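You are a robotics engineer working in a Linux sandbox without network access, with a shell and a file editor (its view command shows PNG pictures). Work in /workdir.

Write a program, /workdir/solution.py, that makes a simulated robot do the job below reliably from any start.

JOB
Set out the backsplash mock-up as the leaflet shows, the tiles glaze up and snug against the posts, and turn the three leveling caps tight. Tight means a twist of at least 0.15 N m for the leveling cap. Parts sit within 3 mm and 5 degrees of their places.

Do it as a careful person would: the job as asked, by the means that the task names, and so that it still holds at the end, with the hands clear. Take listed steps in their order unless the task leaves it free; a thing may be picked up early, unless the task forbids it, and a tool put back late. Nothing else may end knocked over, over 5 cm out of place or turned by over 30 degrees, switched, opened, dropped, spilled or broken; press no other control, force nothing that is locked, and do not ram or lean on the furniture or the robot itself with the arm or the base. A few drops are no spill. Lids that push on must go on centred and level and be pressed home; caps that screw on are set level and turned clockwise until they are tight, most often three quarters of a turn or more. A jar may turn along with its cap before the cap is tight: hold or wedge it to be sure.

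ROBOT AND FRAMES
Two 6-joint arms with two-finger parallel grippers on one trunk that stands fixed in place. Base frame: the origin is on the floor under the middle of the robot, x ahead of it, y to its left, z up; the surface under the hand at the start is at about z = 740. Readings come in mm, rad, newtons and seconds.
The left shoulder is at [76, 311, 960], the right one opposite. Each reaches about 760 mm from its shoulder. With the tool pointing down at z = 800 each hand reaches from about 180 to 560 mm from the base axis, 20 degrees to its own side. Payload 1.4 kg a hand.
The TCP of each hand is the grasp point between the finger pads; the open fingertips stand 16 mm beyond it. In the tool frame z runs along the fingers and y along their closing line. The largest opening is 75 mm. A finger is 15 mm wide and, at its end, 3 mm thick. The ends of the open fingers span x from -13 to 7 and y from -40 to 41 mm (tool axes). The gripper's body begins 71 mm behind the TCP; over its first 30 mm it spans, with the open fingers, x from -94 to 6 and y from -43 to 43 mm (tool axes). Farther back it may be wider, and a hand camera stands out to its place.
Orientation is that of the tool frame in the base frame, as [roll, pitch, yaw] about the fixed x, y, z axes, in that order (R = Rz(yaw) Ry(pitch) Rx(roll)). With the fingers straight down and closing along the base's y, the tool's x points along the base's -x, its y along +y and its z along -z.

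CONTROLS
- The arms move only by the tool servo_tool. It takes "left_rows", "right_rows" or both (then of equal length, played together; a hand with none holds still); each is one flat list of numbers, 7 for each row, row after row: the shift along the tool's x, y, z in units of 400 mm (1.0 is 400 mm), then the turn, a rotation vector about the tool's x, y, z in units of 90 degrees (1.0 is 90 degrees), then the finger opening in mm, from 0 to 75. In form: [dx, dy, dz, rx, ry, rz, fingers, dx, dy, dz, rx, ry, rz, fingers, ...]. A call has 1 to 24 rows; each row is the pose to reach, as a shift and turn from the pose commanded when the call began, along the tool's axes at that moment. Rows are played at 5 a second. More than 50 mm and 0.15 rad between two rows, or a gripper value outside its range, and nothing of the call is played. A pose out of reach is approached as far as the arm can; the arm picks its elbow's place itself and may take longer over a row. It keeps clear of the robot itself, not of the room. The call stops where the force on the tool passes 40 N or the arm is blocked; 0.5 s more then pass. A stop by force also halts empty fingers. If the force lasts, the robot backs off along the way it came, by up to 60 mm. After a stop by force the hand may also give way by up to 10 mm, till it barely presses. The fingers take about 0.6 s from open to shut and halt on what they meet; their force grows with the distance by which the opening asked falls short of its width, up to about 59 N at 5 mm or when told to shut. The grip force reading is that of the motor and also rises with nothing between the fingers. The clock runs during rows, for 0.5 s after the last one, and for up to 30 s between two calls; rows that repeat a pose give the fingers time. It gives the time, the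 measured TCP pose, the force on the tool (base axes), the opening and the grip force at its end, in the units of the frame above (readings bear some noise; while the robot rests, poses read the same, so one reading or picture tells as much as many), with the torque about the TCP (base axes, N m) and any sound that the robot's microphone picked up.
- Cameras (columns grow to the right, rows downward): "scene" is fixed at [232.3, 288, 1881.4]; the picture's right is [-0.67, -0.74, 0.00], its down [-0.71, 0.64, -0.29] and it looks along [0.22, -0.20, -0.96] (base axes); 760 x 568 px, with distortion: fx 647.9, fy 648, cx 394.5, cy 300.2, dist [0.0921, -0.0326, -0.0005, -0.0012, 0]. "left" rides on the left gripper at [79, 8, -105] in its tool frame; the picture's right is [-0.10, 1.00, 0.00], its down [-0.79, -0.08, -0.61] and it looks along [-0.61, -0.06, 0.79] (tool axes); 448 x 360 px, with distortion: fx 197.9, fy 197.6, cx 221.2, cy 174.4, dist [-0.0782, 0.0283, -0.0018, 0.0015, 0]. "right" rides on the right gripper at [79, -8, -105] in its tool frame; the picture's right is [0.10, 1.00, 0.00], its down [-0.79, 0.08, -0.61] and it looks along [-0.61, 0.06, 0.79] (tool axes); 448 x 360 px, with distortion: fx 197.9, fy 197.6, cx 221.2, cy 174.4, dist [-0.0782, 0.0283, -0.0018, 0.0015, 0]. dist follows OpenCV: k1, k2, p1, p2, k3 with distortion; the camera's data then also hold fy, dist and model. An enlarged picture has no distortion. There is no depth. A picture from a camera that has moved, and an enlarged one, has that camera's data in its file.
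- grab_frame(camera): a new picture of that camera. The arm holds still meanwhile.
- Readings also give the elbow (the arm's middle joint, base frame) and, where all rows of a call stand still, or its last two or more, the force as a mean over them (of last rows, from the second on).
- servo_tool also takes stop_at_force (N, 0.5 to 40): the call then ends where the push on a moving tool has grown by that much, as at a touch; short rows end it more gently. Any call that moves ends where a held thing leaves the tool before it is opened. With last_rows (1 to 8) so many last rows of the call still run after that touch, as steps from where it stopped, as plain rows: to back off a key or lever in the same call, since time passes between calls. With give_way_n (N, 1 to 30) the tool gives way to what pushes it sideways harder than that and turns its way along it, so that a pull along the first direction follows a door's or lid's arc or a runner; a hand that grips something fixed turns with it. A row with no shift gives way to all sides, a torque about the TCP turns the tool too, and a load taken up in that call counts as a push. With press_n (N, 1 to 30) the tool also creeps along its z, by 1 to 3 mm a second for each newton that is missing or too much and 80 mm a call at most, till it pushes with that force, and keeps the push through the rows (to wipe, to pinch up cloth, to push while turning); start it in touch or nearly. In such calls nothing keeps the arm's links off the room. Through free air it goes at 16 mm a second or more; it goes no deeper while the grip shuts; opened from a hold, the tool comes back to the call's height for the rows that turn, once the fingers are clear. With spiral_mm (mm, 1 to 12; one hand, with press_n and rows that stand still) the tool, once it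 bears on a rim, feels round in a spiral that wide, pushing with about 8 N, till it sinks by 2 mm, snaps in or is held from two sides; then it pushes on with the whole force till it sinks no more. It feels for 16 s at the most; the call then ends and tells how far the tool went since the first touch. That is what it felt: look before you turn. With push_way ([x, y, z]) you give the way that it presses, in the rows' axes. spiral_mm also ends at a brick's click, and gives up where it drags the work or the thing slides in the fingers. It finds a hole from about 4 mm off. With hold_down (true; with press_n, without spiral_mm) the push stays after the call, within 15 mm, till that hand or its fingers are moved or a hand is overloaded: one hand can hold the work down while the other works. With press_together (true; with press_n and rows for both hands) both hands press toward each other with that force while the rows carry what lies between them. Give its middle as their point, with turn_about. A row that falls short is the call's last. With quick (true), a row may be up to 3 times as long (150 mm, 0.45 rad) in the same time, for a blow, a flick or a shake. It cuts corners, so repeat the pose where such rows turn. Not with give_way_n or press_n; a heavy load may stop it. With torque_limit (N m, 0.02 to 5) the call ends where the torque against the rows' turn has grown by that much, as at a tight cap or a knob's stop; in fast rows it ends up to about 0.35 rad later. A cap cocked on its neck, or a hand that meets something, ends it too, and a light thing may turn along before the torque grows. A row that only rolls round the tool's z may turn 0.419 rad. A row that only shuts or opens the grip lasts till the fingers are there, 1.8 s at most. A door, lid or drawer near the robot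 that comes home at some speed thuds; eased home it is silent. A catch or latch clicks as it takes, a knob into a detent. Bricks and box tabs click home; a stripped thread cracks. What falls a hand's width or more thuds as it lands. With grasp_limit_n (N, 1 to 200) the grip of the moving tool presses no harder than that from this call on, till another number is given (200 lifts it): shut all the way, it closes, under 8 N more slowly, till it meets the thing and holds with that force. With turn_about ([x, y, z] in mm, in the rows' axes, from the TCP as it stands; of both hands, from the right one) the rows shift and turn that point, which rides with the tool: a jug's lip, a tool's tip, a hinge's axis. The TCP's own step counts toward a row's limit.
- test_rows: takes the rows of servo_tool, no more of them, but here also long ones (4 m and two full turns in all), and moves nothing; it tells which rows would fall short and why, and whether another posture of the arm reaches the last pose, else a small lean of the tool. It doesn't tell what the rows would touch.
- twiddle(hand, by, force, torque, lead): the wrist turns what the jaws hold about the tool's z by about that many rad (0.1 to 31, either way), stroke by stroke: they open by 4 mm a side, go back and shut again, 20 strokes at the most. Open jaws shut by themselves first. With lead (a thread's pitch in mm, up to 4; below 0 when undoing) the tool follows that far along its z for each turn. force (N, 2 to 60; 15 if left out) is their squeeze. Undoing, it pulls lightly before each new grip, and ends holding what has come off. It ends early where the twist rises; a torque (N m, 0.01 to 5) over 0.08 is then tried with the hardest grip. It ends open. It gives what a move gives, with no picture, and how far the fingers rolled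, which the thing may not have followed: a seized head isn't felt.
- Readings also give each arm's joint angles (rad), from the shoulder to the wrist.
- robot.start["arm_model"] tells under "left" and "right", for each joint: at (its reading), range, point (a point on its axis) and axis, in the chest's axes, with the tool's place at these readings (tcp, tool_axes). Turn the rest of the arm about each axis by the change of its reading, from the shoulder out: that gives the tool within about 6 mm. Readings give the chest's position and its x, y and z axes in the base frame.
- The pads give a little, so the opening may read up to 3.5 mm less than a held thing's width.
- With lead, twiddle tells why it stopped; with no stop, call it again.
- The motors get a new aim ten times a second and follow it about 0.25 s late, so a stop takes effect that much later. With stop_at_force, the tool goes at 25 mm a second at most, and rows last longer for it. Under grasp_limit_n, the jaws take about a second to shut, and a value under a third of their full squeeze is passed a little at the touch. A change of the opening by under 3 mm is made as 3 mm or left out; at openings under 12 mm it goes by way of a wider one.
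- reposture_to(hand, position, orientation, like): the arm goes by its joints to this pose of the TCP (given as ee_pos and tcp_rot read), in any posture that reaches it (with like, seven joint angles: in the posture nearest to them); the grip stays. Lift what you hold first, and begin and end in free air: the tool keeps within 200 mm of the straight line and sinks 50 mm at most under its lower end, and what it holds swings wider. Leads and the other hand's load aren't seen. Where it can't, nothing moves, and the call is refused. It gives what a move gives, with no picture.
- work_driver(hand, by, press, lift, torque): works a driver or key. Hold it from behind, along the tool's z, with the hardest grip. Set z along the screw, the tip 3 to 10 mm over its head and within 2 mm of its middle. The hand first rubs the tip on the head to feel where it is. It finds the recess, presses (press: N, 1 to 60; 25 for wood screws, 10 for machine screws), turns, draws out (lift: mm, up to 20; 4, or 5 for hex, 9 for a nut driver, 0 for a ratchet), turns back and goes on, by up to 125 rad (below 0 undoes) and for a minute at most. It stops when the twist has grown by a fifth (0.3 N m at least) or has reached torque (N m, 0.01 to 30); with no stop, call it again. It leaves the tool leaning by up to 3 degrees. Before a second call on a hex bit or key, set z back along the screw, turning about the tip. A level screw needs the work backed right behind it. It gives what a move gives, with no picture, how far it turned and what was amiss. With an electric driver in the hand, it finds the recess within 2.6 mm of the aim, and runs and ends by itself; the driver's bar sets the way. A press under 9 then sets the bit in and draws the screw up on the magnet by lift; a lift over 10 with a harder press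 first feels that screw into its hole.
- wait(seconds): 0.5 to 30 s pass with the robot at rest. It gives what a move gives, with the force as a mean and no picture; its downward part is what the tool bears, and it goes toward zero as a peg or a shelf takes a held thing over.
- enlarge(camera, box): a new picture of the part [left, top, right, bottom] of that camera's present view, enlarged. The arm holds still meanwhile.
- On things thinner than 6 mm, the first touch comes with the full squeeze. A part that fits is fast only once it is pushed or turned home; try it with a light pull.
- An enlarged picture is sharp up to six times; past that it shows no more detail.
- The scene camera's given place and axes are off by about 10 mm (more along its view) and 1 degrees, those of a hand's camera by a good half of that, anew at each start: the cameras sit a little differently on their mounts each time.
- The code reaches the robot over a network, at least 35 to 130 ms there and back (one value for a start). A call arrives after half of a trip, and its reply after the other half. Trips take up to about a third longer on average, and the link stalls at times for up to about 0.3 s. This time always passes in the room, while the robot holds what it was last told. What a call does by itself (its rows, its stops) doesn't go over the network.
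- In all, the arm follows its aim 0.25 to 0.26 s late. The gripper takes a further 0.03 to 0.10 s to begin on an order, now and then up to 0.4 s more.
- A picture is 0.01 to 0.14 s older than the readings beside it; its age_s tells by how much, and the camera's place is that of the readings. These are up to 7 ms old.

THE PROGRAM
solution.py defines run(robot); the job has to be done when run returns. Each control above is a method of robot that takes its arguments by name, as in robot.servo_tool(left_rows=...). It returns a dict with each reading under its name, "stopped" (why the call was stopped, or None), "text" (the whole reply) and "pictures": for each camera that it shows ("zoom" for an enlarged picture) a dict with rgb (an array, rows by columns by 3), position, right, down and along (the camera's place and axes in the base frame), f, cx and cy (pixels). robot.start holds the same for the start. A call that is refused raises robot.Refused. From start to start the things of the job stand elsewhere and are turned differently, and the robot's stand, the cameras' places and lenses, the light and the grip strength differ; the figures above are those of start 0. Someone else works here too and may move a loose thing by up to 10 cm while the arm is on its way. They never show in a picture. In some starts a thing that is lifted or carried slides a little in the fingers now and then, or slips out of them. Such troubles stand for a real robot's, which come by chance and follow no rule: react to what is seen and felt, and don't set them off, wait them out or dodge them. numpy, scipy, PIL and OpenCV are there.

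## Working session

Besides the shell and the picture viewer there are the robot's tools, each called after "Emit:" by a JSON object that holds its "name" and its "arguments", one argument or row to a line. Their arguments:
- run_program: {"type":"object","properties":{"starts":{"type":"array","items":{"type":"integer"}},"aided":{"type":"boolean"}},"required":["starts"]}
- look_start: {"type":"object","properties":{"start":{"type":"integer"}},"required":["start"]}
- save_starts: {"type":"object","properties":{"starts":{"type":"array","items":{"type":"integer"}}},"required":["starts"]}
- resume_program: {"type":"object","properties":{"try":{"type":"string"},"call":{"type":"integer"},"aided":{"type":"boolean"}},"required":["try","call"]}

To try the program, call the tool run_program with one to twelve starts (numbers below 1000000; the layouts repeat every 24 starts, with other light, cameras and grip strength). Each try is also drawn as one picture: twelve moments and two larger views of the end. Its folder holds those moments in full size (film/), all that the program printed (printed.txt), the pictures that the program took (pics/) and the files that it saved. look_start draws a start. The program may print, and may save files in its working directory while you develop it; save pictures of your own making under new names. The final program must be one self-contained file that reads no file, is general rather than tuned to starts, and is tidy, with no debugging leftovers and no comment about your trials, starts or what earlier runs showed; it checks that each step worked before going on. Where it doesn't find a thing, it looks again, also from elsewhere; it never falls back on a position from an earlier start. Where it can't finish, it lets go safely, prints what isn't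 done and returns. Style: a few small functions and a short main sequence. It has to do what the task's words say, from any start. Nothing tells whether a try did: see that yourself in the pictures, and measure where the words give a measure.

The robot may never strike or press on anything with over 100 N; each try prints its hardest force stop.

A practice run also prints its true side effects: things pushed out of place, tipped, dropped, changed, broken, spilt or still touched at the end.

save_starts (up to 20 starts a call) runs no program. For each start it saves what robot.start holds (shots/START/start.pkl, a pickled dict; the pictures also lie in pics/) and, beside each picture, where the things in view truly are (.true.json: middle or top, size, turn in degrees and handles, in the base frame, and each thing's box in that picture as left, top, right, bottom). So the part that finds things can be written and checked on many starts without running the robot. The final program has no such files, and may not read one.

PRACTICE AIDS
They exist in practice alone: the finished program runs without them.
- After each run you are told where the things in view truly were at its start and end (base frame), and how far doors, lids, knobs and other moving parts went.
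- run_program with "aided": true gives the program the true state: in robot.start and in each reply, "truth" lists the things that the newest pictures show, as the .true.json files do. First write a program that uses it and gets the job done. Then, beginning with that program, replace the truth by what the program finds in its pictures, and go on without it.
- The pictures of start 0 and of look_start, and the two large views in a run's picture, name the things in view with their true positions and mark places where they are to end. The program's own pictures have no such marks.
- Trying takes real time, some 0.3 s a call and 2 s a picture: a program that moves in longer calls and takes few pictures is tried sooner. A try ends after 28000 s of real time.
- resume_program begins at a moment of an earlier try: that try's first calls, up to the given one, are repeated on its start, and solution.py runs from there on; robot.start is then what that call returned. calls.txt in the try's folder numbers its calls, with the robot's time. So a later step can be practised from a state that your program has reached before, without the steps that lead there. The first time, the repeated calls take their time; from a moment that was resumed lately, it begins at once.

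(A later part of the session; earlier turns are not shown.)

```bash
cd /workdir/dev; cat src/70_skills.py; cat dbg.py; sed -n 70,110p ../runs/063_start154/calls.txt | cut -c1-160; cat ../runs/063_start154/printed.txt
```

```text
# ---------------------------------------------------------------- taking and putting down

def approach(bench, plan, opening):
    """Brings the hand over a thing, makes sure that it is still there, and gives the tool pose at it."""
    arm, thing, expected = plan.arm, plan.thing, plan.thing.place
    if not np.isfinite(plan.cost):
        if not bench.on_board(thing):
            bench.things.remove(thing)
        raise Trouble('the %s is out of reach' % thing.kind)
    bench.travel(arm, arm.joints(shift(z=HOVER) @ thing.pose @ plan.grasp), opening)
    if not bench.measure(arm, thing) or norm(thing.place - expected) > 12:
        thing.measured = False
        arm.shunned.append(arm.q)
        raise Trouble('the %s is not where it was' % thing.kind)
    return thing.pose @ plan.grasp


def pick(bench, plan):
    """Takes a thing.  The fingers centre and square it; the readings tell the rest of the grasp."""
    arm, thing = plan.arm, plan.thing
    tool = approach(bench, plan, opening_for(thing))
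    arm.glide(shift(z=16) @ tool)
    arm.settle_at(tool)
    arm.steer(tool, (1.2, 2, 2), flat(tool, 0))
    if (arm.pose - tool)[Z, 3] > 1:
        arm.dip(tool[Z, 3])
    arm.grip(0)
    arm.held, thing.slot = thing, None
    arm.grasp = to_pose(to_step(inv(arm.pose) @ tool) * (1, 0, 1, 0, 1, 0)) @ inv(squared(thing.kind, plan.grasp))
    arm.check_hold()
    if thing.kind == 'half tile' and (arm.width > 48) != (abs(plan.grasp[Y, Y]) > 0.7):
        arm.grasp = arm.grasp @ turn(Z, 90 * DEG)
        let_go(arm)
        raise Trouble('the half tile lies the other way round')
    arm.glide(shift(z=25) @ arm.pose)


def let_go(arm, rise=30):
    thing = arm.held
    thing.pose, arm.held = arm.pose @ arm.grasp, None
    arm.grip(arm.width + 11)
    arm.glide(shift(z=14) @ arm.pose, shift(z=rise) @ arm.pose)


def put_down(bench, arm, spot):
    thing = arm.held
    bench.travel(arm, arm.joints(shift(z=25) @ spot @ inv(arm.grasp)))
    arm.glide(shift(z=-3) @ spot @ inv(arm.grasp), pace=0.15)
    arm.glide(arm.pose)
    let_go(arm)
    thing.pose, thing.measured = flat(thing.pose, TABLE), False


def drag(bench, plan, press=4.5):
    """Presses a fingertip on the thing and slides it to the plan's spot; on a short way the pull rises by steps."""
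    arm, thing = plan.arm, plan.thing
    expected, start = thing.place, approach(bench, plan, GRIPS['trim'].wide * (thing.kind == 'trim'))
    move = (plan.spot[:3, 3] - expected)[:2]
    arm.grip(0)
    arm.settle_at(shift(z=4) @ start)
    arm.steer(start, (1.5, 1.5, 5))
    arm.glide(start, pace=0.1, force=-1.5 * UP)
    arm.glide(start, force=-press * UP)
    for pull in (1 + 0.45 * press) * np.array([0.3, 0.65, 1][2 * (norm(move) > 15):]):
        arm.glide(shift(*move) @ start, pace=0.25, force=np.append(pull * move / norm(move), -press))
        end = arm.pose
        if (end - start)[:2, 3] @ move / norm(move) > norm(move) + 1:
            break
    arm.glide(end)
    arm.glide(shift(z=25) @ end)
    thing.pose, thing.measured = shift(*(end - start)[:2, 3]) @ thing.pose, False


def slide(bench, tile, way):
    """Drags a tile that lies on the board by a shift in the board's frame."""
    plan = plan_stroke(bench, tile, [TILE_THICK * UP], bench.board.pose[:3, :3] @ way)
    drag(bench, plan, press=7)
    tile.pose = plan.spot


def roll_over(bench, trim):
    """Tips the trim over from its narrow side, with a fingertip that draws an upper edge away."""
    across, (_, top, width) = trim.pose[:3, Z] * (1, 1, 0), trim.corners.max(0)
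    plan = min((plan_stroke(bench, trim, [(x, top, edge) for x in range(-120, 121, 60)], way, room=-1)
                for edge, way in ((1, -26 * across), (width - 1, 26 * across))), key=lambda plan: plan.cost)
    rolled = (trim.pose + plan.spot) / 2
    drag(bench, plan)
    trim.pose = rolled


def push_off(bench, tile):
    """Pushes a tile off what it leans on, with a fingertip behind its upper edge."""
    downhill, corners = np.append(tile.pose[:2, Z], 0) / norm(tile.pose[:2, Z]), carry(tile.pose, tile.corners)
    behind = corners[np.argsort(corners @ downhill)[:2]].mean(0) - 8 * downhill + 4 * UP
    lying = flat(shift(*15 * downhill) @ tile.pose, TABLE)
    drag(bench, plan_stroke(bench, tile, carry(inv(tile.pose), [behind]), 28 * downhill, room=1), press=0)
    tile.pose = lying


def fetch(bench, slot):
    """Gets a part for the slot into a hand that can put it there."""
    for _ in bench.attempts(10):
        things = bench.loose(slot.kind)
        plan = min((plan_move(bench, thing, slot) for thing in things), key=lambda plan: plan.cost)
        if np.isfinite(plan.cost):
            pick(bench, plan)
            if plan.spot is None:
                return plan
            put_down(bench, plan.arm, plan.spot)
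        elif 'tile' in slot.kind and plan.thing.pose[Z, Z] < 0.94:
            push_off(bench, plan.thing)
        elif 'tile' in slot.kind and bench.on_board(plan.thing):
            slide(bench, plan.thing, (0, 12 * np.sign((inv(bench.board.pose) @ plan.thing.pose)[Y, 3]), 0))
        elif slot is TRIM and plan.thing.pose[Z, Y] > 0.7:
            roll_over(bench, plan.thing)
        else:
            drag(bench, min((plan_drag(bench, thing) for thing in things), key=lambda plan: plan.cost))
    raise Trouble('no %s could be taken' % slot.kind)


# ---------------------------------------------------------------- work on the board

def hover_over(bench, plan, slot, height):
    """Brings the held part over its slot and measures the board; gives the tool pose for an offset from the seat."""
    arm, relief = plan.arm, Relief(bench.all_but(plan.thing))
    seat = seatings(slot)[0][placing_costs(relief, arm, bench.board, slot, squared(slot.kind, plan.grasp[None])).argmin()]
    bench.hover(arm, shift(z=height) @ slot.way[0] @ seat @ inv(arm.grasp))

    def tool(offset=np.eye(4), z=0.0):
        return bench.board.pose @ shift(z=z) @ offset @ seat @ inv(arm.grasp)

    return arm, tool


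def offset_of(bench, thing):
    """How far a part is from its seat: x and y along the board, z, and its turn in degrees."""
    pose = inv(bench.board.pose) @ thing.pose
    spin, period = (yaw_of(pose) - yaw_of(thing.slot.seat)) / DEG, 180
    return np.append(pose[:3, 3] - thing.slot.seat[:3, 3], (spin + period / 2) % period - period / 2)


def inspect(bench, thing):
    """Measures a part against the board, both in one view across the rows, and gives its offset from its seat."""
    across = 80 * (abs(bench.board.pose[X, X]) > 0.7)
    for rings, (lean, spin) in zip((1, 3, 5), VIEWPOINTS):
        arm = bench.face(thing.place, lean, 0, across + spin, 170)
        if arm and bench.measure_board(arm):
            guess = flat(inv(bench.board.pose) @ thing.pose, thing.slot.seat[2, 3])
            fit = best_fit(bench.close_up(arm, thing), thing.kind, bench.board.pose @ around(guess, 4, rings),
                           [3, 3, 0.2, 0.002, 0.002, 0.04], others=bench.all_but(thing), search=3)
            if fit.score > GOOD:
                thing.pose, thing.measured = fit.pose, True
                return offset_of(bench, thing)
    bench.locate_board()
    thing.slot, thing.measured = None, False
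    raise Trouble('the %s is not to be seen in its place' % thing.kind)


def leave_in(arm, slot):
    arm.glide(arm.pose)
    arm.held.slot = slot
    let_go(arm)


def lay_far_tile(bench, plan, slot):
    """Slides the tile in against the posts."""
    arm, tool = hover_over(bench, plan, slot, 24)
    arm.settle_at(tool(slot.way[0], 4))
    arm.steer(tool(slot.way[0], 3), (1.2, 1.2, 1), bench.board.pose)
    arm.glide(tool(slot.way[0], 0), pace=0.1, relax=False)
    arm.glide(*[tool(offset, -0.5) for offset in slot.way], pace=0.06)
    arm.glide(tool(slot.way[-1], -1), pace=0.1, force=bench.board.pose[:3, :3] @ slot.press - 0.7 * UP)
    leave_in(arm, slot)


def snug_far_tile(bench, tile):
    """Slides the tile up to the posts where it is not there yet; tells whether it lies right.

    One that is far off is better laid anew, as long as the near row leaves room for that.
    """
    hemmed_in = any(map(bench.part_in, NEAR_ROW))
    for attempt in range(6 if hemmed_in else 3):
        x, y, _, spin = inspect(bench, tile)
        if max(abs(x), abs(y), abs(spin)) > 4.5 and not hemmed_in:
            return False
        if max(abs(x) - 0.4, y, abs(spin) - 0.6) < 0.9 + 0.3 * attempt:
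            if tile.slot in BETWEEN_POSTS:
                tile.pose = shift(*-x * bench.board.pose[:3, X]) @ tile.pose
            return True
        slide(bench, tile, np.subtract(tile.slot.press, (x, y, 0)) if hemmed_in else 1.5 * np.array(tile.slot.press))
        tile.pose = bench.board.pose @ tile.slot.seat
    return False


def lay_near_tile(bench, plan, slot):
    """Lays the tile before its place, where the fingers have room."""
    arm, tool = hover_over(bench, plan, slot, 24)
    arm.settle_at(tool(slot.way[0], 2.5))
    bench.measure_board(arm)
    arm.steer(tool(slot.way[0], 2), (0.6, 2, 1), bench.board.pose)
    arm.held.slot = slot
    let_go(arm)


def push(bench, tile, way, beyond):
    """Pushes a tile along one of the board's axes to its seat and so far beyond, by opening the fingers behind it."""
    plan, move = plan_push(bench, tile, way), way * -(offset_of(bench, tile)[:3] @ way)
    if not np.isfinite(plan.cost):
        return slide(bench, tile, move + beyond * way)
    arm, openings = plan.arm, np.arange(0, 76, 5)
    fingers = FINGER_EDGES + np.multiply.outer(openings / 2, np.sign(FINGER_EDGES) * (0, 1, 0))
    bench.hover(arm, shift(z=HOVER) @ plan.grasp, 0)
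    for rise in (0, 2):
        arm.settle_at(shift(z=rise) @ bench.board.pose @ plan.grasp)
        arm.steer(bench.board.pose @ plan.grasp, (1.2, 1.2, 0.5), bench.board.pose)
        bench.measure_board(arm)
        if carry(arm.pose, FINGER_EDGES)[:, Z].min() > bench.board.place[Z] + 0.7:
            break
    for extra in (beyond, 0, 0, 0):
        edges = carry(inv(bench.board.pose @ tile.slot.seat) @ arm.pose, fingers)
        reaches = np.where(edges[..., Z] < TILE_THICK + 0.5, edges @ way, -999).max(1)
        opening = np.interp(extra - tile.corners.max(0) @ np.abs(way), reaches, openings)
        if opening > arm.opening + 2:
            arm.grip(min(max(opening, arm.opening + 3), 75))
    arm.grip(max(arm.opening - 12, 0))
    arm.glide(shift(z=30) @ arm.pose)
    tile.pose = shift(*bench.board.pose[:3, :3] @ move) @ tile.pose


def snug_near_tile(bench, tile):
    """Pushes the tile up to its post and then along it, leaving room for the spacer; tells whether it came to lie right."""
    side = np.sign(tile.slot.seat[X, 3])
    for leeway in np.arange(0.8, 1.7, 0.1):
        x, y, _, spin = inspect(bench, tile) - (JOINT_ROOM * side, 0, 0, 0)
        if max(abs(x), abs(y + 15), abs(spin)) > 17:
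            return False
        if side * x < -leeway - 1:
            slide(bench, tile, (3 * side, 0, 0))
        elif max(-y, abs(spin)) > leeway:
            push(bench, tile, np.array([0, 1, 0]), 2.5)
        elif (side * x if side else abs(x)) > leeway + 0.4 * abs(side):
            push(bench, tile, np.array([-np.sign(x), 0, 0]), -JOINT_ROOM * abs(side))
        else:
            return True
    return False


def lower_into(bench, arm, aim, within, depth):
    """Lines the held part up over the tool pose that `aim` gives, and dips; tells how far it sank past that pose."""
    arm.settle_at(shift(z=3.5) @ aim())
    bench.measure_board(arm)
    rim = aim()
    arm.steer(shift(z=-depth / 4) @ rim, within, bench.board.pose)
    arm.dip(rim[Z, 3] - depth)
    return (rim - arm.pose)[Z, 3]


def find_joint(bench, arm, slot):
    """The x of the tile edges on both sides of a spacer's slot, in the board's frame."""
    view, edges = View(arm, carry(bench.board.pose, [slot.seat[:3, 3]])[0], 1.8), []
    for tile in bench.things:
        if tile.slot in NEAR_ROW and abs((tile.slot.seat - slot.seat)[X, 3]) < 60:
            fit = best_fit(view, tile.kind, tile.pose @ shift((0, 2, -2, 4, -4, 6, -6)), [1.5, 1, 0.2, 0.002, 0.002, 0.015],
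                           others=bench.all_but(tile), search=2)
            tile.pose = fit.pose if fit.score > GOOD else tile.pose
            ends = carry(inv(bench.board.pose) @ tile.pose, [(-50, 0, 0), (50, 0, 0)])[:, X]
            edges.append(ends[np.abs(ends - slot.seat[X, 3]).argmin()])
    return np.sort(edges)


def set_spacer(bench, plan, slot):
    """Lowers the spacer's tapered blade into the joint, all the way if it has to wedge the tiles apart."""
    (arm, tool), rim = hover_over(bench, plan, slot, 22), BLADE
    for aside in (0, 0, 0.7, -0.7, 0, 1.4, -1.4, 0):
        edges = find_joint(bench, arm, slot)
        offset = shift(edges.mean() - slot.seat[X, 3] + aside, np.clip(-0.5 * sum(bench.misses[slot]), -3, 3))
        sunk = lower_into(bench, arm, lambda: tool(offset, rim), (0.35, 1.0, 1.0), 4)
        if sunk > 2.4:
            break
        rim = np.clip(rim - sunk - 1.3, BLADE, BLADE + 2.5)
        arm.glide(tool(offset, 20))
        bench.measure_held(arm)
        bench.measure_board(arm)
    else:
        raise Trouble('%s does not go in' % slot)
    if np.ptp(edges) < 3.7:
        arm.glide(tool(offset), pace=0.08, force=-UP)
    leave_in(arm, slot)


def open_joint(bench, slot):
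    """Slides the outer tile away where the joint has got too narrow for its spacer."""
    side = np.sign(slot.seat[X, 3])
    middle, outer = bench.part_in(NEAR_ROW[0]), bench.part_in(NEAR_ROW[1 if side < 0 else 2])
    for _ in range(3):
        if side * (inspect(bench, middle) - inspect(bench, outer))[X] < 1.2:
            break
        slide(bench, outer, (3 * side, 0, 0))


def close_row(bench):
    """Pushes the near row against the posts, and from its ends against the spacers, the worst fault first."""
    for leeway in np.arange(0.9, 2.1, 0.15):
        faults = []
        for tile in map(bench.part_in, NEAR_ROW):
            (x, y, _, spin), side = inspect(bench, tile), np.sign(tile.slot.seat[X, 3])
            faults += [(side * x, tile, (-side, 0, 0), 0), (max(-y, abs(spin)) - 0.5, tile, (0, 1, 0), 2.5)]
        fault, tile, way, beyond = max(faults, key=lambda fault: fault[0])
        if fault < leeway:
            return
        push(bench, tile, np.array(way), beyond)
    raise Trouble('the near row does not close up')


def snug_spacer(bench, spacer):
    """Makes room for the other spacer or, once both are in, closes up the row; tells whether this one sits right."""
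    other = next(slot for slot in SPACERS if slot is not spacer.slot)
    if bench.part_in(other):
        close_row(bench)
    else:
        open_joint(bench, other)
    (x, y, _, spin), misses = inspect(bench, spacer), bench.misses[spacer.slot]
    if abs(spin) < 4 and np.hypot(x if bench.part_in(other) else 0.8, y) < min(1.8 + 0.15 * len(misses), 2.6):
        return True
    misses.append(y)
    return False


def about(slot, motion):
    """A motion round a slot, as an offset in the board's frame."""
    middle = shift(*slot.seat[:2, 3])
    return middle @ motion @ inv(middle)


def hang_trim(bench, plan, slot):
    """Rests the trim on the pins, swings it gently till it sinks, and lays it against the tiles."""
    arm, tool = hover_over(bench, plan, slot, 25)
    for middle, aside in ((0, -1), (3.5, -1), (-3.5, -1), (0, -2.5), (6, -2), (-6, -2), (0, 0)):
        arm.settle_at(tool(shift(middle, aside), 14))
        bench.measure_board(arm)
        heights = []
        for along in middle + 1.8 * np.array([0, 0, -1, 1, -2, 2, -3, 3]):
            swing = turn(Z, SWING * bool(heights))
            arm.glide(*tool(about(slot, shift(along, aside) @ swing), 6), pace=0.1, force=-1.5 * UP)
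            heights.append((inv(bench.board.pose) @ arm.pose @ arm.grasp)[Z, 3])
            if heights[-1] < max(7.5, np.median(heights) - 1.4):
                inward = bench.board.pose[:3, Y] - UP
                arm.glide(*tool(about(slot, shift(along) @ turn(Z, SWING)), 6), pace=0.1, force=1.5 * inward)
                return leave_in(arm, slot)
        arm.glide(shift(z=14) @ arm.pose, pace=0.1)
        bench.measure_held(arm)
    raise Trouble('the trim does not find its pins')


def hole_miss(bench, trim, pin):
    """How far the trim's hole is from sitting on the pin at that x of the board."""
    end, top = pin * np.sign(trim.pose[:3, X] @ bench.board.pose[:3, X]), trim.corners[:, Z].max()
    view = bench.measure_end(trim, end)
    if not view:
        trim.slot, trim.measured = None, False
        raise Trouble('the trim is not to be seen in its place')
    hole, eye = carry(inv(bench.board.pose), [carry(trim.pose, [(end, 0, top)])[0], view.pose[:3, 3]])
    if hole[Z] < top + 3:
        hole += (eye - hole) * (top - hole[Z]) / (eye - hole)[Z]
    return hole - (pin, PIN_Y, top)


def snug_trim(bench, trim):
    """Nudges the trim towards the tiles while only one of its holes is on a pin; tells whether both are."""
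    for leeway in (2.8, 3.4, 4):
        misses = np.array([hole_miss(bench, trim, pin) for pin in PINS])
        seated = (norm(misses[:, :2], axis=1) < leeway) & (misses[:, Z] < 1)
        if seated.all():
            return True
        if seated.any():
            trim.pose = bench.board.pose @ shift(y=misses[:, Y].mean()) @ TRIM.seat
            push(bench, trim, np.array([0, 1, 0]), 3)
            trim.pose = bench.board.pose @ TRIM.seat
    return False


def start_cap(bench, plan, slot):
    """Lowers the cap over its post and starts it on the thread."""
    arm, tool = hover_over(bench, plan, slot, 36)
    for x, y in ((0, 0), (0, 0), (1.8, 0), (-1.8, 0), (0, 1.8), (0, -1.8)):
        if lower_into(bench, arm, lambda: tool(shift(x, y), POST_HEIGHT - TILE_THICK), (0.6, 0.6, 10), 7) > 4.5:
            arm.glide(tool(z=THREAD - 1), pace=0.1, force=-UP)
            arm.glide(tool(about(slot, FIRST_TURN), THREAD - 1.5), force=-UP)
            return leave_in(arm, slot)
        arm.glide(tool(z=36))
        bench.measure_held(arm)
    raise Trouble('%s does not go over its post' % slot)


def height_of_cap(bench, arm, cap):
    """Measures how high the cap still is over its seat."""
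    seat = bench.board.pose @ cap.slot.seat
    guess = seat @ shift(z=offset_of(bench, cap)[Z])
    view = bench.close_up(arm, cap)
    for aside in (0.7, 4):
        fit = Fit(view, 'cap', guess, [aside, aside, 2, 0.005, 0.005, 0.01], search=4 + aside)
        if fit.score > 0.6:
            break
    if fit.score < 0.4:
        cap.slot, cap.measured = None, False
        raise Trouble('the cap is not on its post')
    height = np.clip((fit.pose - seat)[Z, 3], 0, THREAD)
    cap.pose = seat @ shift(z=height)
    return height


def bears_twist(bench, arm, slot):
    """Twists the cap with the hardest grip; tells whether it bore well over the twist that counts as tight."""
    arm.grip(0)
    for _ in range(2):
        onward = bench.board.pose @ about(slot, turn(Z, -DEG)) @ inv(bench.board.pose)
        arm.glide(onward @ arm.pose, force=(0, 0, 0, 0, 0, -2000 * TIGHT), relax=False)
    lag = arm.aim - arm.q - arm.lead(arm.q)
    twist = (abs(lag[5]) - FRICTION[5]) * STIFFNESS[5] / abs(arm.pose[Z, Z])
    arm.glide(arm.pose)
    return twist > 1.9 * TIGHT


def tighten(bench, cap):
    """Turns the cap down stroke by stroke, with a grip so light that it slips at the seat, till it is tight."""
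    plan, wide = plan_turning(bench, cap), GRIPS['cap'].wide
    if not np.isfinite(plan.cost):
        raise Trouble('%s cannot be turned' % cap.slot)
    arm, sinking = plan.arm, np.arange(len(plan.grasp)) * PITCH / 36

    def stroke(height):
        return bench.board.pose @ cap.slot.seat @ shift(z=np.maximum(height - sinking, 0)) @ plan.grasp

    bench.hover(arm, cap.slot.seat @ shift(z=THREAD + 35) @ plan.grasp[0], wide)
    height = height_of_cap(bench, arm, cap)
    to_go, tight, heights = height + 1, False, [np.inf] * 4
    arm.settle_at(stroke(height)[0])
    for _ in range(int(2 * THREAD / sinking[-1])):
        stalled = heights[-4] - 1 < height < THREAD / 2
        tight = (to_go < 0 or stalled) and bears_twist(bench, arm, cap.slot)
        if tight:
            break
        heights.append(height)
        arm.grip(0, grasp_limit_n=12)
        arm.glide(*stroke(height)[1:], pace=0.85, torque_limit=0.25)
        arm.grip(wide, grasp_limit_n=200)
        reached = norm(to_step(inv(arm.pose) @ stroke(height))[:, 3:], axis=1).argmin()
        cap.pose = shift(z=-min(sinking[reached], height)) @ cap.pose
        arm.glide(*stroke(height - sinking[reached])[reached::-1], pace=1.2)
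        height = height_of_cap(bench, arm, cap)
        to_go = max(to_go - sinking[reached if height > 2.5 else -1], height - 2.5)
    arm.grip(wide)
    arm.glide(shift(z=30) @ arm.pose)
    if not tight:
        raise Trouble('%s does not get tight' % cap.slot)
    return True
import pickle,copy,traceback,base64,zlib
np.set_printoptions(precision=1,suppress=True,linewidth=190)
LOG=[];CK={};LIMIT=[3900]
class Proxy:
    def __init__(s,r,n=0): s.r=r;s.start=dict(r.start,pictures={'left':dict(f=198,cx=222,cy=177),'right':dict(f=198,cx=222,cy=177),**r.start.get('pictures',{})});s.Refused=r.Refused;s.n=n;s.t=0;s.truth=r.start.get('truth')
    def __getattr__(s,k):
        def f(**a):
            if s.t>LIMIT[0]:raise SystemError('time limit')
            rep=getattr(s.r,k)(**a);s.n+=1;s.t=rep.get('time',s.t);s.truth=rep.get('truth',s.truth)
            if k!='enlarge':LOG.append(('call',s.n,k,{x:y for x,y in a.items() if 'rows' not in x},{x:y for x,y in rep.items() if x not in('pictures','truth')}))
            elif 'truth' in rep:LOG.append(('truth',s.n,rep['truth']))
            return rep
        return f
P=[None]
_vi=View.__init__
def _view(s,arm,*a,**k):
    _vi(s,arm,*a,**k);s.n=P[0].n;LOG.append(('view',s.n,dict(side=arm.side,q=s.q,sense=s.sense,width=s.width,f=s.f,centre=s.centre,errors=arm.errors)))
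View.__init__=_view
_fi=Fit.__init__
def _fit(s,view,kind,guess,*a,**k):
    _fi(s,view,kind,guess,*a,**k)
    if kind!='board' or s.score>.5:LOG.append(('fit',view.n,kind,s.score,s.seen,guess,s.pose,np.float32(view.pixels(carry(s.seen,s.points))) if s.score else None,getattr(s,'hits',None)))
Fit.__init__=_fit
_pl=Arm.play
def _play(s,aims,*a,**k):
    r=_pl(s,aims,*a,**k);LOG.append(('aim',P[0].n,s.side,s.aim,s.q,s.sense));return r
Arm.play=_play
def note(*a):
    t=' '.join(f'{x:.2f}' if isinstance(x,float) else str(x) for x in a);LOG.append(('note',P[0].n,f'[{P[0].n} t{P[0].t:.0f}] {t}'))
def st(p): return to_step(p)*[1,1,1,1/DEG,1/DEG,1/DEG]
def checkpoint(b,name):
    CK[name]=(P[0].n,dict(arms=[{k:(b.things.index(v) if k=='held' and v else v) for k,v in vars(a).items() if k not in('robot','reply')} for a in b.arms],top=b.top.corners,
      things=[(t.kind,t.pose,t.solids[0].corners if t.kind=='leaflet' else None,ALL.index(t.slot) if t.slot else None,t.measured) for t in b.things]));CK[name]=pickle.loads(pickle.dumps(CK[name]));note('checkpoint',name)
ALL=FAR_ROW+NEAR_ROW+SPACERS+[TRIM]+CAPS
def restore(robot,ck):
    n,d=ck;P[0].n=n;b=Bench(robot);b.top=Solid(d['top'])
    for k,p,c,s,m in d['things']:
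        t=Thing(k,p,None if c is None else [Solid(c)]);t.slot=None if s is None else ALL[s];t.measured=m;b.things.append(t)
    b.board=b.things[0];b.done=[t.slot for t in b.things if t.slot]
    for a,x in zip(b.arms,d['arms']):
        vars(a).update(x)
        if a.held is not None:a.held=b.things[a.held]
    return b
def harness(robot,f):
    P[0]=Proxy(robot)
    try: f(P[0])
    except Exception: note(traceback.format_exc());print(traceback.format_exc()[-120:])
    try: final(robot)
    except Exception: note(traceback.format_exc())
    pickle.dump((LOG,CK),open('log.pkl','wb'));print('calls',P[0].n,'t',P[0].t)
def resumed(robot):
    def d(ck): return sum(np.abs(Arm(robot,a['side']).q-a['q']).sum() for a in ck[1]['arms'])
    ck=min(CKS.values(),key=d);b=restore(robot,ck);note('resumed',d(ck));return b
def traced(name,show):
    f=globals()[name]
    def g(*a,**k):
        r=f(*a,**k);note(name,*show(r,*a));return r
    globals()[name]=g
def true_of(b,t):
    T=P[0].truth or [];N={'teal tile':'teal sub','cream tile':'cream sub','half tile':'half','spacer':'spacer','trim':'trim','cap':'cap'}[t.kind]
    B=[x for x in T if 'board' in x['name']];C=[x for x in T if N in x['name']]
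    if not B or not C:return None
    B=shift(*B[0]['centre'][:2],764)@turn(Z,B[0]['yaw']*DEG);me=inv(b.board.pose)@t.pose
    x=min(C,key=lambda x:norm((inv(B)@shift(*x['centre']))[:2,3]-me[:2,3]));p=inv(B)@shift(*x['centre'])@turn(Z,x['yaw']*DEG)
    return np.array([*(p-me)[:2,3],x['foot_top_z'][0]-764-me[2,3],((yaw_of(p)-yaw_of(me))/DEG+90*(t.kind=='spacer')+90)%180-90,x['tilt']])
traced('pick',lambda r,b,p:(p.thing.kind,p.arm.side[0],'c',float(p.cost),'lean',round(np.degrees(np.arccos(-p.grasp[2,2]))),'stage' if p.spot is not None else '','w',p.arm.width,('exp %d'%(48+2*(abs(p.grasp[1,1])>.7)) if p.thing.kind=='half tile' else ''),st(p.arm.grasp@squared(p.thing.kind,p.grasp))))
traced("drag",lambda r,b,p,*k:(p.thing.kind,p.arm.side[0],'to',p.spot[:2,3],'got',p.thing.place[:2]))
traced('inspect',lambda r,b,t:(t.slot.kind,t.slot.seat[:2,3].round(),r,'true-me',true_of(b,t)))
_ex=Bench.examine
def _examine(b,t):
    was=t.pose;r=_ex(b,t);d=st(inv(was)@t.pose)
    if not r or norm(d[:2])>6 or (abs(d[5])>3 and 'tile' in t.kind and abs(abs(d[5])-90)>4):note('examine',t.kind,r,t.place[:2],'vs exp',d[[0,1,5]])
    return r
Bench.examine=_examine
_la=Bench.look_again
def _look(b):
    n=len(b.things);_la(b);note('look_again',[(t.kind,t.place[:2].round()) for t in b.things[n:]])
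Bench.look_again=_look

import builtins
def print(*a):
    if a and str(a[0]).startswith('Trying'):note('TROUBLE',*a[1:])
    else:builtins.print(*a)
traced('push',lambda r,b,t,w,a:(w[:2],[(x.side[0],round(x.opening+12)) for x in b.arms if not x.is_parked]))
traced('plan_righting',lambda r,b,t:(t.kind,float(r.cost),'tilt',round(np.degrees(np.arccos(t.pose[2,2]))),'to',None if r.spot is None else round(np.degrees(np.arccos(r.spot[2,2])))))
traced('find_joint',lambda r,*a:(r,))
traced('lower_into',lambda r,b,a,*k:(float(r),(inv(b.board.pose)@a.pose@a.grasp)[:3,3],st(inv(b.board.pose)@a.pose@a.grasp@inv(a.grasp)@inv(k[0]())@b.board.pose)[3:]))
_me=Bench.measure_end
def _ends(b,t,e=None):
    was=t.pose;r=_me(b,t,e)
    if not e:note('end',bool(r),st(inv(was)@t.pose),'true-me',true_of(b,t))
    return r
Bench.measure_end=_ends
traced('hole_miss',lambda r,b,t,p:(p,r,'tilt',(true_of(b,t) if P[0].truth else [None])[-1]))
_mh=Bench.measure_held
def _held(b,a):
    g=a.grasp;r=_mh(b,a);d=st(inv(g)@a.grasp)
    sc=[round(l[3],2) for l in LOG[-2:] if l[0]=='fit']
    if a.grasp is g or abs(d).max()>1.5:note('held',sc,d)
Bench.measure_held=_held

def final(robot):
    T=robot.grab_frame(camera='scene').get('truth')
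    if not T:return
    B=[x for x in T if 'board' in x['name']][0];B=shift(*B['centre'][:2],764)@turn(Z,B['yaw']*DEG);out=[]
    N={'teal tile':'teal sub','cream tile':'cream sub','half tile':'half','spacer':'spacer','trim':'trim','cap':'cap'}
    for s in SLOTS:
        C=[x for x in T if N[s.kind] in x['name']]
        if not C:out.append(s.kind[:2]+' ?');continue
        x=min(C,key=lambda x:norm((inv(B)@shift(*x['centre']))[:2,3]-s.seat[:2,3]));p=inv(B)@shift(*x['centre'])@turn(Z,x['yaw']*DEG)
        d=(p-s.seat)[:2,3]
        out.append(s.kind[:2]+(' --' if norm(d)>20 else ' %.1f,%.1f,z%d'%(*d,x['foot_top_z'][0]-764)+('' if s.kind=='cap' else ',%d'%round((yaw_of(p)/DEG+90)%180-90))+(' t%d'%x['tilt'] if x['tilt'] else '')))
    LOG.append(('final',P[0].n,' | '.join(out)))
70 126.9 s enlarge
71 131.5 s servo_tool
72 131.6 s enlarge
73 134.2 s servo_tool
74 134.3 s enlarge
75 137.3 s servo_tool
76 137.4 s enlarge
77 147.4 s servo_tool
78 147.4 s enlarge
79 150.1 s servo_tool
80 150.1 s enlarge
81 154.0 s servo_tool
82 154.0 s enlarge
83 157.5 s servo_tool
84 157.7 s enlarge
85 162.1 s servo_tool
86 162.2 s enlarge
87 165.8 s servo_tool
88 165.9 s enlarge
89 176.5 s enlarge
90 180.0 s servo_tool
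91 180.1 s enlarge
92 183.9 s servo_tool
93 184.0 s enlarge
94 186.4 s servo_tool
95 188.2 s servo_tool
96 189.4 s servo_tool
97 190.9 s servo_tool
98 192.9 s servo_tool
99 198.3 s servo_tool
100 200.9 s servo_tool
101 201.0 s enlarge
102 201.2 s enlarge
103 202.9 s servo_tool
104 204.1 s servo_tool
105 205.3 s servo_tool
106 206.5 s servo_tool
107 207.7 s servo_tool
108 208.9 s servo_tool
109 210.1 s servo_tool
110 211.3 s servo_tool
Trying again: the teal tile is not where it was
Trying again: the teal tile is out of reach
Trying again: the teal tile is out of reach
Trying again: the teal tile is out of reach
Trying again: the teal tile is out of reach
Trying again: the teal tile is out of reach
Trying again: the teal tile is out of reach
Trying again: the teal tile is out of reach
Trying again: the teal tile is out of reach
Trying again: the teal tile is out of reach
Trying again: the teal tile is out of reach
Trying again: the teal tile is out of reach
Trying again: the teal tile is out of reach
Stopped: the teal tile at (104, -27) on the board is not in place.  Not done: the teal tile at (104, -27) on the board; the spacer at (-52, -30) on the board; the spacer at (52, -30) on the board; the trim at (0, -60) on the board; the cap at (0, 0) on the board; the cap at (-104, 0) on the board; the cap at (104, 0) on the board.
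```

```bash
cd /workdir/dev; cat lib.py; cat src/50_bench.py; nproc; ls ../runs | tail -40 | tr '\n' ' '
```

```text
import glob,pickle,json,sys
from util import mont
for _f in sorted(glob.glob('/workdir/dev/src/*.py')): exec(compile(open(_f).read(),_f,'exec'))
np.set_printoptions(precision=2,suppress=True,linewidth=190)
class Fake:
    def __init__(s,start): s.start=start
def mkview(d,arms):
    v=View.__new__(View);v.arm=arms[d['side']!='left'];v.q=d['q'];v.sense=d['sense'];v.width=d['width'];v.rgb=d['rgb'].astype(np.float32);v.f=d['f'];v.centre=d['centre'];v.tag=d['tag'];v.d=d;return v
def load(run):
    s,L=pickle.load(open(f'/workdir/runs/{run}/log.pkl','rb'));arms=[Arm(Fake(s),x) for x in('left','right')]
    return s,arms,[mkview(d,arms) for d in L if 'rgb' in d]
KIND={'tile mock-up board':'board','cream half tile':'half tile','teal subway tile':'teal tile','cream subway tile':'cream tile','joint spacer':'spacer','edge trim':'trim','leveling cap':'cap'}
def tpose(t): return shift(*t['centre'][:2],764 if 'board' in t['name'] else 740)@turn(Z,t['yaw']*DEG)
def truth(s): return [Thing(KIND[t['name']],tpose(t)) for t in {(t['name'],tuple(t['centre'])):t for t in s['truth']}.values()]
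def show(v,fits=(),k=2,gam=.8):
    im=cv2.resize(np.uint8(255*(v.rgb/255)**gam),None,fx=k,fy=k,interpolation=cv2.INTER_CUBIC)
    for f in fits:
        if not hasattr(f,'points'):continue
        for p,h in zip(v.pixels(carry(f.seen,f.points)),f.hits): cv2.circle(im,tuple(np.int32((p+.5)*k)),0 if k<2 else 1,(0,255,0) if h else (255,0,255),-1)
    return im
def replay(run):
    d=glob.glob(f'/workdir/runs/{run}')[0];L,CK=pickle.load(open(d+'/log.pkl','rb'));s=pickle.load(open('/workdir/shots/0/start.pkl','rb'))
    vs=[l for l in L if l[0]=='view'];files=sorted(glob.glob(d+'/pics/*_zoom.png'),key=lambda f:int(f.split('/')[-1].split('_')[0]))[-len(vs):]
    def get(n):
        i=[l[1] for l in vs].index(n);x=vs[i][2];a=Arm(Fake(s),x['side']);a.errors=x['errors'];a.q,a.sense,a.width=x['q'],x['sense'],x['width']
        v=mkview(dict(x,rgb=cv2.cvtColor(cv2.imread(files[i]),cv2.COLOR_BGR2RGB),tag=n),[a,a]);v.n=n;return v
    return L,CK,get
def st(p): return to_step(p)*[1,1,1,1/DEG,1/DEG,1/DEG]
def from_ck(run,name):
    ALL=FAR_ROW+NEAR_ROW+SPACERS+[TRIM]+CAPS
    n,d=pickle.load(open(f'/workdir/runs/{run}/log.pkl','rb'))[1][name];b=Bench(Fake(pickle.load(open('/workdir/shots/0/start.pkl','rb'))));b.top=Solid(d['top'])
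    for k,p,c,s,m in d['things']:
        t=Thing(k,p,None if c is None else [Solid(c)]);t.slot=None if s is None else ALL[s];t.measured=m;b.things.append(t)
    b.board=b.things[0];b.done=[t.slot for t in b.things if t.slot]
    for a,x in zip(b.arms,d['arms']):vars(a).update(x)
    return b
_fc=from_ck
def from_ck(run,name):
    b=_fc(run,name)
    for a in b.arms:a.straightest=getattr(a,'straightest',LOWEST[2])
    return b

# ---------------------------------------------------------------- the bench

SWEET_RAY = np.array([0, -0.34, 0.94])
GOOD, PATIENCE = 0.78, 4000
VIEWPOINTS = [(0, 0), (10, 50), (10, -50)]

# Views of the board for the calibration: lean, roll, spin, distance, and a shift along the board.
CALIBRATION_VIEWS = [(5, 0, 0, 260, 0), (35, 0, 0, 230, 50), (-10, 0, 0, 190, -50), (30, 0, 60, 220, 0),
                     (0, 0, 95, 190, 50), (10, -25, 80, 200, -50), (15, -25, 0, 210, 0), (15, 25, 0, 210, 50),
                     (10, 25, -80, 200, -50), (0, 0, -95, 190, 0), (30, 0, -60, 220, 50)]


def outer_points(arm):
    """Points of the hand and of what it holds, in the tool frame."""
    return np.vstack([hand_points(arm.opening)] + ([carry(arm.grasp, arm.held.points)] if arm.held else []))


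def is_missing(kind, things):
    return sum(thing.kind == kind for thing in things) < sum(slot.kind == kind for slot in SLOTS)


class Bench:
    """The arms and what is known of the table."""

    def __init__(self, robot):
        self.arms = [Arm(robot, 'left'), Arm(robot, 'right')]
        self.top, self.board, self.things, self.surveys = None, None, [], 0
        self.done, self.lost_on_board, self.misses = [], set(), defaultdict(list)

    def all_but(self, *things):
        return [thing for thing in self.things if thing not in things]

    def part_in(self, slot):
        return next((thing for thing in self.things if thing.slot is slot), None)

    def attempts(self, count):
        """Counts attempts at something; once the job has taken long, only a third of them are made."""
        return takewhile(lambda made: 3 * made < count or max(arm.reply['time'] for arm in self.arms) < PATIENCE, range(count))

    def on_board(self, thing, margin=0):
        return np.all(np.abs(carry(inv(self.board.pose), [thing.place])[0, :2]) < (185 + margin, 80 + margin))

    def headroom(self, points):
        """How far each set of points lies above the height at which it can pass over everything."""
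        floor = np.full(points.shape[:-1], TABLE + (48 if self.board else 85))
        if self.board:
            over = np.all(np.abs(carry(inv(self.board.pose), points)[..., :2]) < (225, 120), -1)
            floor[over] = BOARD_TOP + (58 if any(thing.slot for thing in self.things if thing.kind == 'cap') else 48)
        return (points[..., 2] - floor).min(-1)

    def route(self, arm, q, spare):
        """Joint positions that rise clear of everything, swing over and come down at q."""
        points = outer_points(arm)
        poses = arm.true_pose(np.linspace(arm.q, q, 24))
        placed = carry(poses, points)
        limit = min([thing.corners[:, 0].min() - 25 for thing in self.things if thing.kind == 'leaflet'], default=700)
        over = shift(-np.maximum(placed[..., 0].max(1) - max(limit, placed[[0, -1], :, 0].max()), 0)) @ poses
        rise = maximum_filter1d(np.maximum(spare - self.headroom(carry(over, points)), 0), 5)
        over = shift(z=rise) @ over
        over = shift(maximum_filter1d(np.maximum(-body_gap(over), 0), 3)) @ over
        path = arm.joints(np.vstack([straight(poses[0], over[0]), over, straight(over[-1], poses[-1])]))
        path += np.maximum(min(STIFF_ELBOW - 0.1, arm.q[2], q[2]) - path[:, 2:3], 0) * DRAW_IN
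        return np.clip(path, LOWEST, HIGHEST)

    def travel(self, arm, q, opening=None):
        """Takes an arm to the joint position q, with the other one out of its way."""
        if slack(q) < -0.02:
            raise Trouble('the %s arm cannot reach there' % arm.side)
        for other in self.arms:
            if other is not arm and not other.is_parked and q is not arm.parked:
                self.travel(other, other.parked)
        arm.adrift |= arm.is_parked
        for spare, pace in ((0, 1), (15, 0.6), (40, 0.4)):
            arm.anchor()
            if arm.follow(self.route(arm, q, spare), opening, pace):
                return arm.anchor()
        raise Trouble('the %s arm was stopped on its way' % arm.side)

    def face(self, point, lean=0, roll=0, spin=0, distance=200, arms=None):
        """Brings a camera to look at a point, as nearly in the given way as it can; gives its arm, or None."""
        tilt, twist, farther = grid(np.arange(-40, 62, 4), (0, 40, -40, 80, -80), (0, 50))
        best = np.inf, None, None
        for arm in arms or self.arms:
            away, relief = (point - arm.base[:3, 3])[:2], Relief(self.all_but(arm.held))
            tools = (turn(Z, np.arctan2(away[1], away[0])) @ turn(Y, -(lean + tilt) * DEG)
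                     @ turn(X, roll * DEG) @ turn(Z, (spin + twist) * DEG) @ DOWN)
            tools[:, :3, 3] = point - carry(tools @ arm.camera, SWEET_RAY * (distance + farther)[:, None, None])[:, 0]
            q, placed = arm.joints(tools), carry(tools, outer_points(arm))
            fine = (slack(q) > 0) & (q[:, 2] > STIFF_ELBOW) & (self.headroom(placed) > -8) & (body_gap(tools) > 8)
            cost = np.abs(tilt) + 1.5 * np.abs(twist) + farther + norm(away) / 4 + 22 * arm.is_parked
            cost[~fine | (relief.clearance(placed, 20) < 0)] = np.inf
            best = min(best, (cost.min(), arm, q[cost.argmin()]), key=lambda choice: choice[0])
        _, arm, q = best
        if arm:
            self.travel(arm, q, None if arm.held else 75)
        return arm

    def survey(self, sideways=1):
        """Pictures of the whole table."""
        views = []
        for arm in self.arms:
            for azimuth in np.array([42, 21, 0, -21, -42]) * DEG * arm.outward:
                point = carry(flat(arm.base, TABLE) @ turn(Z, azimuth), [(440, 0, 0)])[0]
                if self.face(point, 0, 15 * arm.outward * sideways, -90 * arm.outward * sideways, 330, [arm]):
                    views.append(View(arm))
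        return views

    def take_stock(self):
        """Finds the board, calibrates the arms on it, and finds the parts."""
        views = []
        for sideways in (1, -1, 0):
            views += self.survey(sideways)
            self.top, self.things = read_map(views)
            self.board = next((thing for thing in self.things if thing.kind == 'board'), None)
            if self.board:
                break
        else:
            raise Trouble('the board was not found')
        fits = []
        for arm in self.arms[::-1]:
            for lean, roll, spin, distance, aside in CALIBRATION_VIEWS:
                along = np.clip(carry(inv(self.board.pose), [arm.base[:3, 3]])[0, 0], -60, 60) + aside
                if self.face(carry(self.board.pose, [(along, 0, 0)])[0], lean, roll, spin, distance, [arm]):
                    views.append(View(arm))
                    fit = self.find_board(views[-1], either_way=not fits)
                    if fit.score > GOOD:
                        self.board.pose = self.board.pose if fits else flat(fit.pose, BOARD_TOP)
                        fits.append(fit)
                        calibrate(self.arms, fits, self.board)
            if sum(fit.view.arm is arm for fit in fits) < 4:
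                raise Trouble('the %s camera could not measure the board' % arm.side)
        self.top, things = read_map(views)
        self.things = [self.board] + [thing for thing in things if thing.kind != 'board' and not self.on_board(thing)]

    def strangers(self, views, known):
        """The parts in the views, on the table or on the board, that are not among the known ones."""
        found = [thing for floor in (TABLE, BOARD_TOP) for thing in spot_things(views, floor, known)
                 if thing.kind in GRIPS and self.top.depth(thing.place) > 10
                 and (self.on_board(thing) if floor > TABLE else not self.on_board(thing, 5))]
        if is_missing('trim', known + found):
            found += spot_fallen_trim(views, self.board.pose)
        for kind in ('cream tile', 'half tile', 'teal tile'):
            if is_missing(kind, known + found):
                found += spot_fallen_tile(views, self.board.pose, kind, known + found)
        return found

    def look_again(self):
        """Surveys the table anew, from another side, and adds the parts that are not accounted for."""
        self.surveys += 1
        self.things += self.strangers(self.survey((1, -1, 0)[self.surveys % 3]), self.things)

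    def examine(self, thing):
        """Measures a thing that lies about, or near where it was, from several sides if need be; else forgets it."""
        if self.on_board(thing, 10):
            self.lost_on_board.add(thing.kind)
        for lean, spin in VIEWPOINTS + VIEWPOINTS[:1]:
            arm = self.face(thing.place, lean, 0, spin, 250 if thing.kind == 'trim' else 190)
            if arm:
                if self.measure(arm, thing, afresh=True) and (thing.kind != 'trim' or self.measure_end(thing)):
                    return True
                near = [found for found in self.strangers([View(arm)], self.all_but(thing)) if found.kind == thing.kind]
                thing.pose = min(near + [thing] * (not near), key=lambda found: norm(found.place - thing.place)).pose
        self.things.remove(thing)
        return False

    def loose(self, kind):
        """The measured parts of a kind that are not yet in place; only those on the board if some lie there."""
        for look in self.attempts(5):
            if look:
                self.look_again()
            things = [thing for thing in self.things if thing.kind == kind and not thing.slot]
            things = [thing for thing in things if self.on_board(thing)] or things
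            things = [thing for thing in things if thing.measured or self.examine(thing)]
            if not is_missing(kind, self.things):
                self.lost_on_board.discard(kind)
            if things and kind not in self.lost_on_board:
                return things
        raise Trouble('a %s cannot be found' % kind)

    def find_board(self, view, either_way=False):
        return max((best_fit(view, 'board', around(self.board.pose @ turn(Z, angle), 20, 2), [20, 20, 15, 0.06, 0.06, 0.06],
                             pivot=view.tool, search=15) for angle in (0, np.pi)[:1 + either_way]), key=lambda fit: fit.score)

    def move_board(self, pose):
        for thing in self.things:
            if thing.slot:
                thing.pose = pose @ inv(self.board.pose) @ thing.pose
        self.board.pose = pose

    def measure_board(self, arm):
        """Updates the board, and with it all that lies on it, from a picture; tells whether that worked.

        The edge behind the trim is left out where the trim's shadow makes it unclear.
        """
        view, screens = View(arm), [thing for thing in self.things if thing.slot or thing is arm.held]
        landmarks = [thing for thing in screens if thing.slot in self.done and thing.slot in BETWEEN_POSTS]
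        shadow = [Thing('trim', self.board.pose @ shift(y=-74))] if self.part_in(TRIM) else []
        for scale, needed, unclear in ((1, GOOD - 0.08, []), (1, GOOD - 0.08, shadow), (4, GOOD, shadow)):
            fit = Fit(view, 'board', self.board.pose, scale * np.array([2, 2, 2, 0.006, 0.006, 0.008]),
                      flat(view.tool, BOARD_TOP), screens + unclear, 4 * scale, landmarks)
            if fit.score > needed:
                self.move_board(fit.pose)
                return True
        return False

    def locate_board(self):
        """Makes sure of the board's place from a view of the whole of it, if need be after a new survey."""
        was = self.board.pose
        for lean, spin in VIEWPOINTS:
            arm = self.face(self.board.place, lean, 0, spin, 250)
            if arm and self.measure_board(arm):
                if norm((self.board.pose - was)[:2, 3]) > 12:
                    raise Trouble('the board has moved')
                return
            for found in spot_things(self.survey(), TABLE):
                if found.kind == 'board':
                    self.move_board(found.pose @ turn(Z, np.pi * (found.pose[:3, X] @ was[:3, X] < 0)))
        raise Trouble('the board cannot be found')

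    def hover(self, arm, tool, opening=None):
        """Brings the hand to a pose given in the board's frame, and measures the board from there."""
        for first in (True, False):
            self.travel(arm, arm.joints(self.board.pose @ tool), opening)
            if arm.held:
                self.measure_held(arm)
            if self.measure_board(arm) or not first:
                return
            self.locate_board()

    def close_up(self, arm, thing, margin=22):
        middle = carry(thing.pose, [thing.corners.mean(0)])[0]
        distance = norm(middle - (arm.pose @ arm.camera)[:3, 3])
        return View(arm, middle, np.clip(0.85 * distance / (norm(np.ptp(thing.corners, axis=0)) / 2 + margin), 1, 4))

    def measure(self, arm, thing, afresh=False):
        """Updates a thing that lies about from a close picture; tells whether it was there."""
        view, others = self.close_up(arm, thing), self.all_but(thing)
        if not afresh:
            lengthwise = 0.3 if thing.kind == 'trim' else 8
            fit = Fit(view, thing.kind, thing.pose, [lengthwise, 8, 1.5, 0.015, 0.015, 0.1], None, others, 7)
        else:
            on_tiles = thing.kind == 'trim' and self.on_board(thing, -28)
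            guesses = resting_poses(thing, BOARD_TOP + TILE_THICK * on_tiles if self.on_board(thing) else TABLE)
            fit = best_fit(view, thing.kind, guesses, [8, 8, 2, 0.015, 0.015, 0.25], None, others, 10,
                           enough=GOOD if thing.kind == 'trim' else 2)
            if fit.score < 0.88 and self.on_board(thing, 40) or fit.score <= GOOD and 'tile' in thing.kind:
                guesses = shift(z=6) @ np.array([*guesses, fit.pose]) if thing.kind in TOPPLED else propped_poses(thing, guesses[0])
                fit = best_fit(view, thing.kind, [*guesses, fit.pose], [8, 8, 10, 0.15, 0.15, 0.25], None, others, 10)
        twin = any(other.kind == thing.kind and other.measured and norm(other.place - fit.pose[:3, 3]) < 7 for other in others)
        if fit.score <= GOOD or twin or self.is_phantom(Thing(thing.kind, fit.pose), view):
            return False
        thing.pose, thing.measured = at_rest(fit.pose, thing), True
        return True

    def is_phantom(self, match, view):
        """Whether a match hangs in mid-air, or lies behind the board and so is only the board's own edge or print."""
        middle, eye = carry(inv(self.board.pose), [*carry(match.pose, [5 * UP]), view.pose[:3, 3]])
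        afloat = carry(match.pose, match.corners)[:, Z].min() > TABLE + 10 and not self.on_board(match, 10)
        return afloat or self.board.solids[0].hides(middle[None], eye, 0).any()

    def measure_end(self, trim, end=None):
        """Updates the trim from a close picture of an end, which alone shows where it lies lengthwise; gives that view, or None."""
        end = end or min(PINS, key=lambda x: min(norm((trim.pose @ shift(x) - arm.base)[:2, 3]) for arm in self.arms))
        aboard, point = self.on_board(trim), carry(trim.pose, [(end, 0, 0)])[0]
        for lean, spin in VIEWPOINTS:
            arm = self.face(point, lean + 12, 0, spin, 170)
            if arm and (not aboard or self.measure_board(arm)):
                fit = best_fit(View(arm, point, 3), 'trim', trim.pose @ shift((0, 9, -9, 18, -18)),
                               [6, 2, 1, 0.01, 0.03 if aboard else 0.003, 0.03],
                               flat(trim.pose @ shift(-end), trim.place[Z]), self.all_but(trim), middle=(end, 0, 0))
                if fit.score > GOOD:
                    trim.pose = fit.pose
                    return fit.view
        return None

    def measure_held(self, arm):
        """Updates how the held thing sits in the fingers."""
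        arm.held.pose = arm.pose @ arm.grasp
        view, scores = self.close_up(arm, arm.held), []
        for scale in (1, 3):
            fit = Fit(view, arm.held.kind, arm.held.pose, scale * np.array([1.5, 1, 1.2, 0.01, 0.02, 0.01]),
                      pivot=view.tool @ shift(z=10), search=4 * scale)
            if fit.score > GOOD or fit.score > 0.55 and fit.hits.mean() > 0.65 and arm.held.kind in TOPPLED:
                arm.held.pose, arm.grasp = fit.pose, arm.camera @ fit.seen
                return
            scores.append(fit.score)
        if max(scores) < 0.35:
            raise Trouble('the %s sits askew in the fingers' % arm.held.kind)


# The turns by which a part can fall over.
TOPPLED = {'spacer': [turn(X, 44 * DEG), turn(X, 106 * DEG), turn(Y, 96.5 * DEG)], 'cap': [turn(X, 97.5 * DEG)]}


def resting_on(floor, thing, poses):
    """The poses, raised or lowered till the thing touches the floor."""
    return shift(z=floor - carry(poses, thing.corners)[..., Z].min(-1)) @ poses


def resting_poses(thing, floor):
    """The ways in which a thing may lie that look alike on the map."""
    middle = shift(z=thing.corners[:, Z].max() / 2)
    level = flat(thing.pose @ middle, 0) @ turn(Z, np.arange(12) * 30 * DEG)
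    poses = [level[{'spacer': range(6), 'half tile': [0, 3]}.get(thing.kind, [0])]]
    poses += [level[:1] @ turn(X, 90 * DEG)] if thing.kind == 'trim' else [level @ fall for fall in TOPPLED.get(thing.kind, [])]
    return resting_on(floor, thing, np.vstack(poses) @ inv(middle))


def propped_poses(thing, level):
    """The ways in which a flat thing near a level pose may lie on others or, if it is a tile, lean on the board."""
    slopes = np.vstack([turn(X, np.array([28, -28]) * DEG), turn(Y, np.array([14, -14]) * DEG)])
    leaning = [around(pose, 12, 1) for pose in resting_on(TABLE, thing, level @ slopes) if 'tile' in thing.kind]
    return np.vstack([shift(z=6) @ around(level, 12, 2), *leaning])


def at_rest(pose, thing):
    """The measured pose of a thing, made level and set on the table or the board where it nearly is so."""
    if pose[Z, Z] > np.cos(min(2.5 * DEG, 2.5 / thing.corners[:, X].max())):
        pose = flat(pose, pose[Z, 3])
    low = carry(pose, thing.corners)[:, Z].min()
    return resting_on(next((floor for floor in (TABLE, BOARD_TOP) if -8 < low - floor < 1), low), thing, pose)
2
057_start109 058_start107 058_start108 058_start114 058_start116 058_start119 058_start120 058_start123 058_start127 058_start128 058_start130 058_start133 058_start135 059_start119 060_start119 061_start119 062_start110 062_start112 062_start113 062_start115 062_start117 062_start118 062_start121 062_start122 062_start124 062_start132 062_start143 062_start159 063_start125 063_start126 063_start129 063_start131 063_start138 063_start140 063_start144 063_start147 063_start151 063_start152 063_start154 063_start157 
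```

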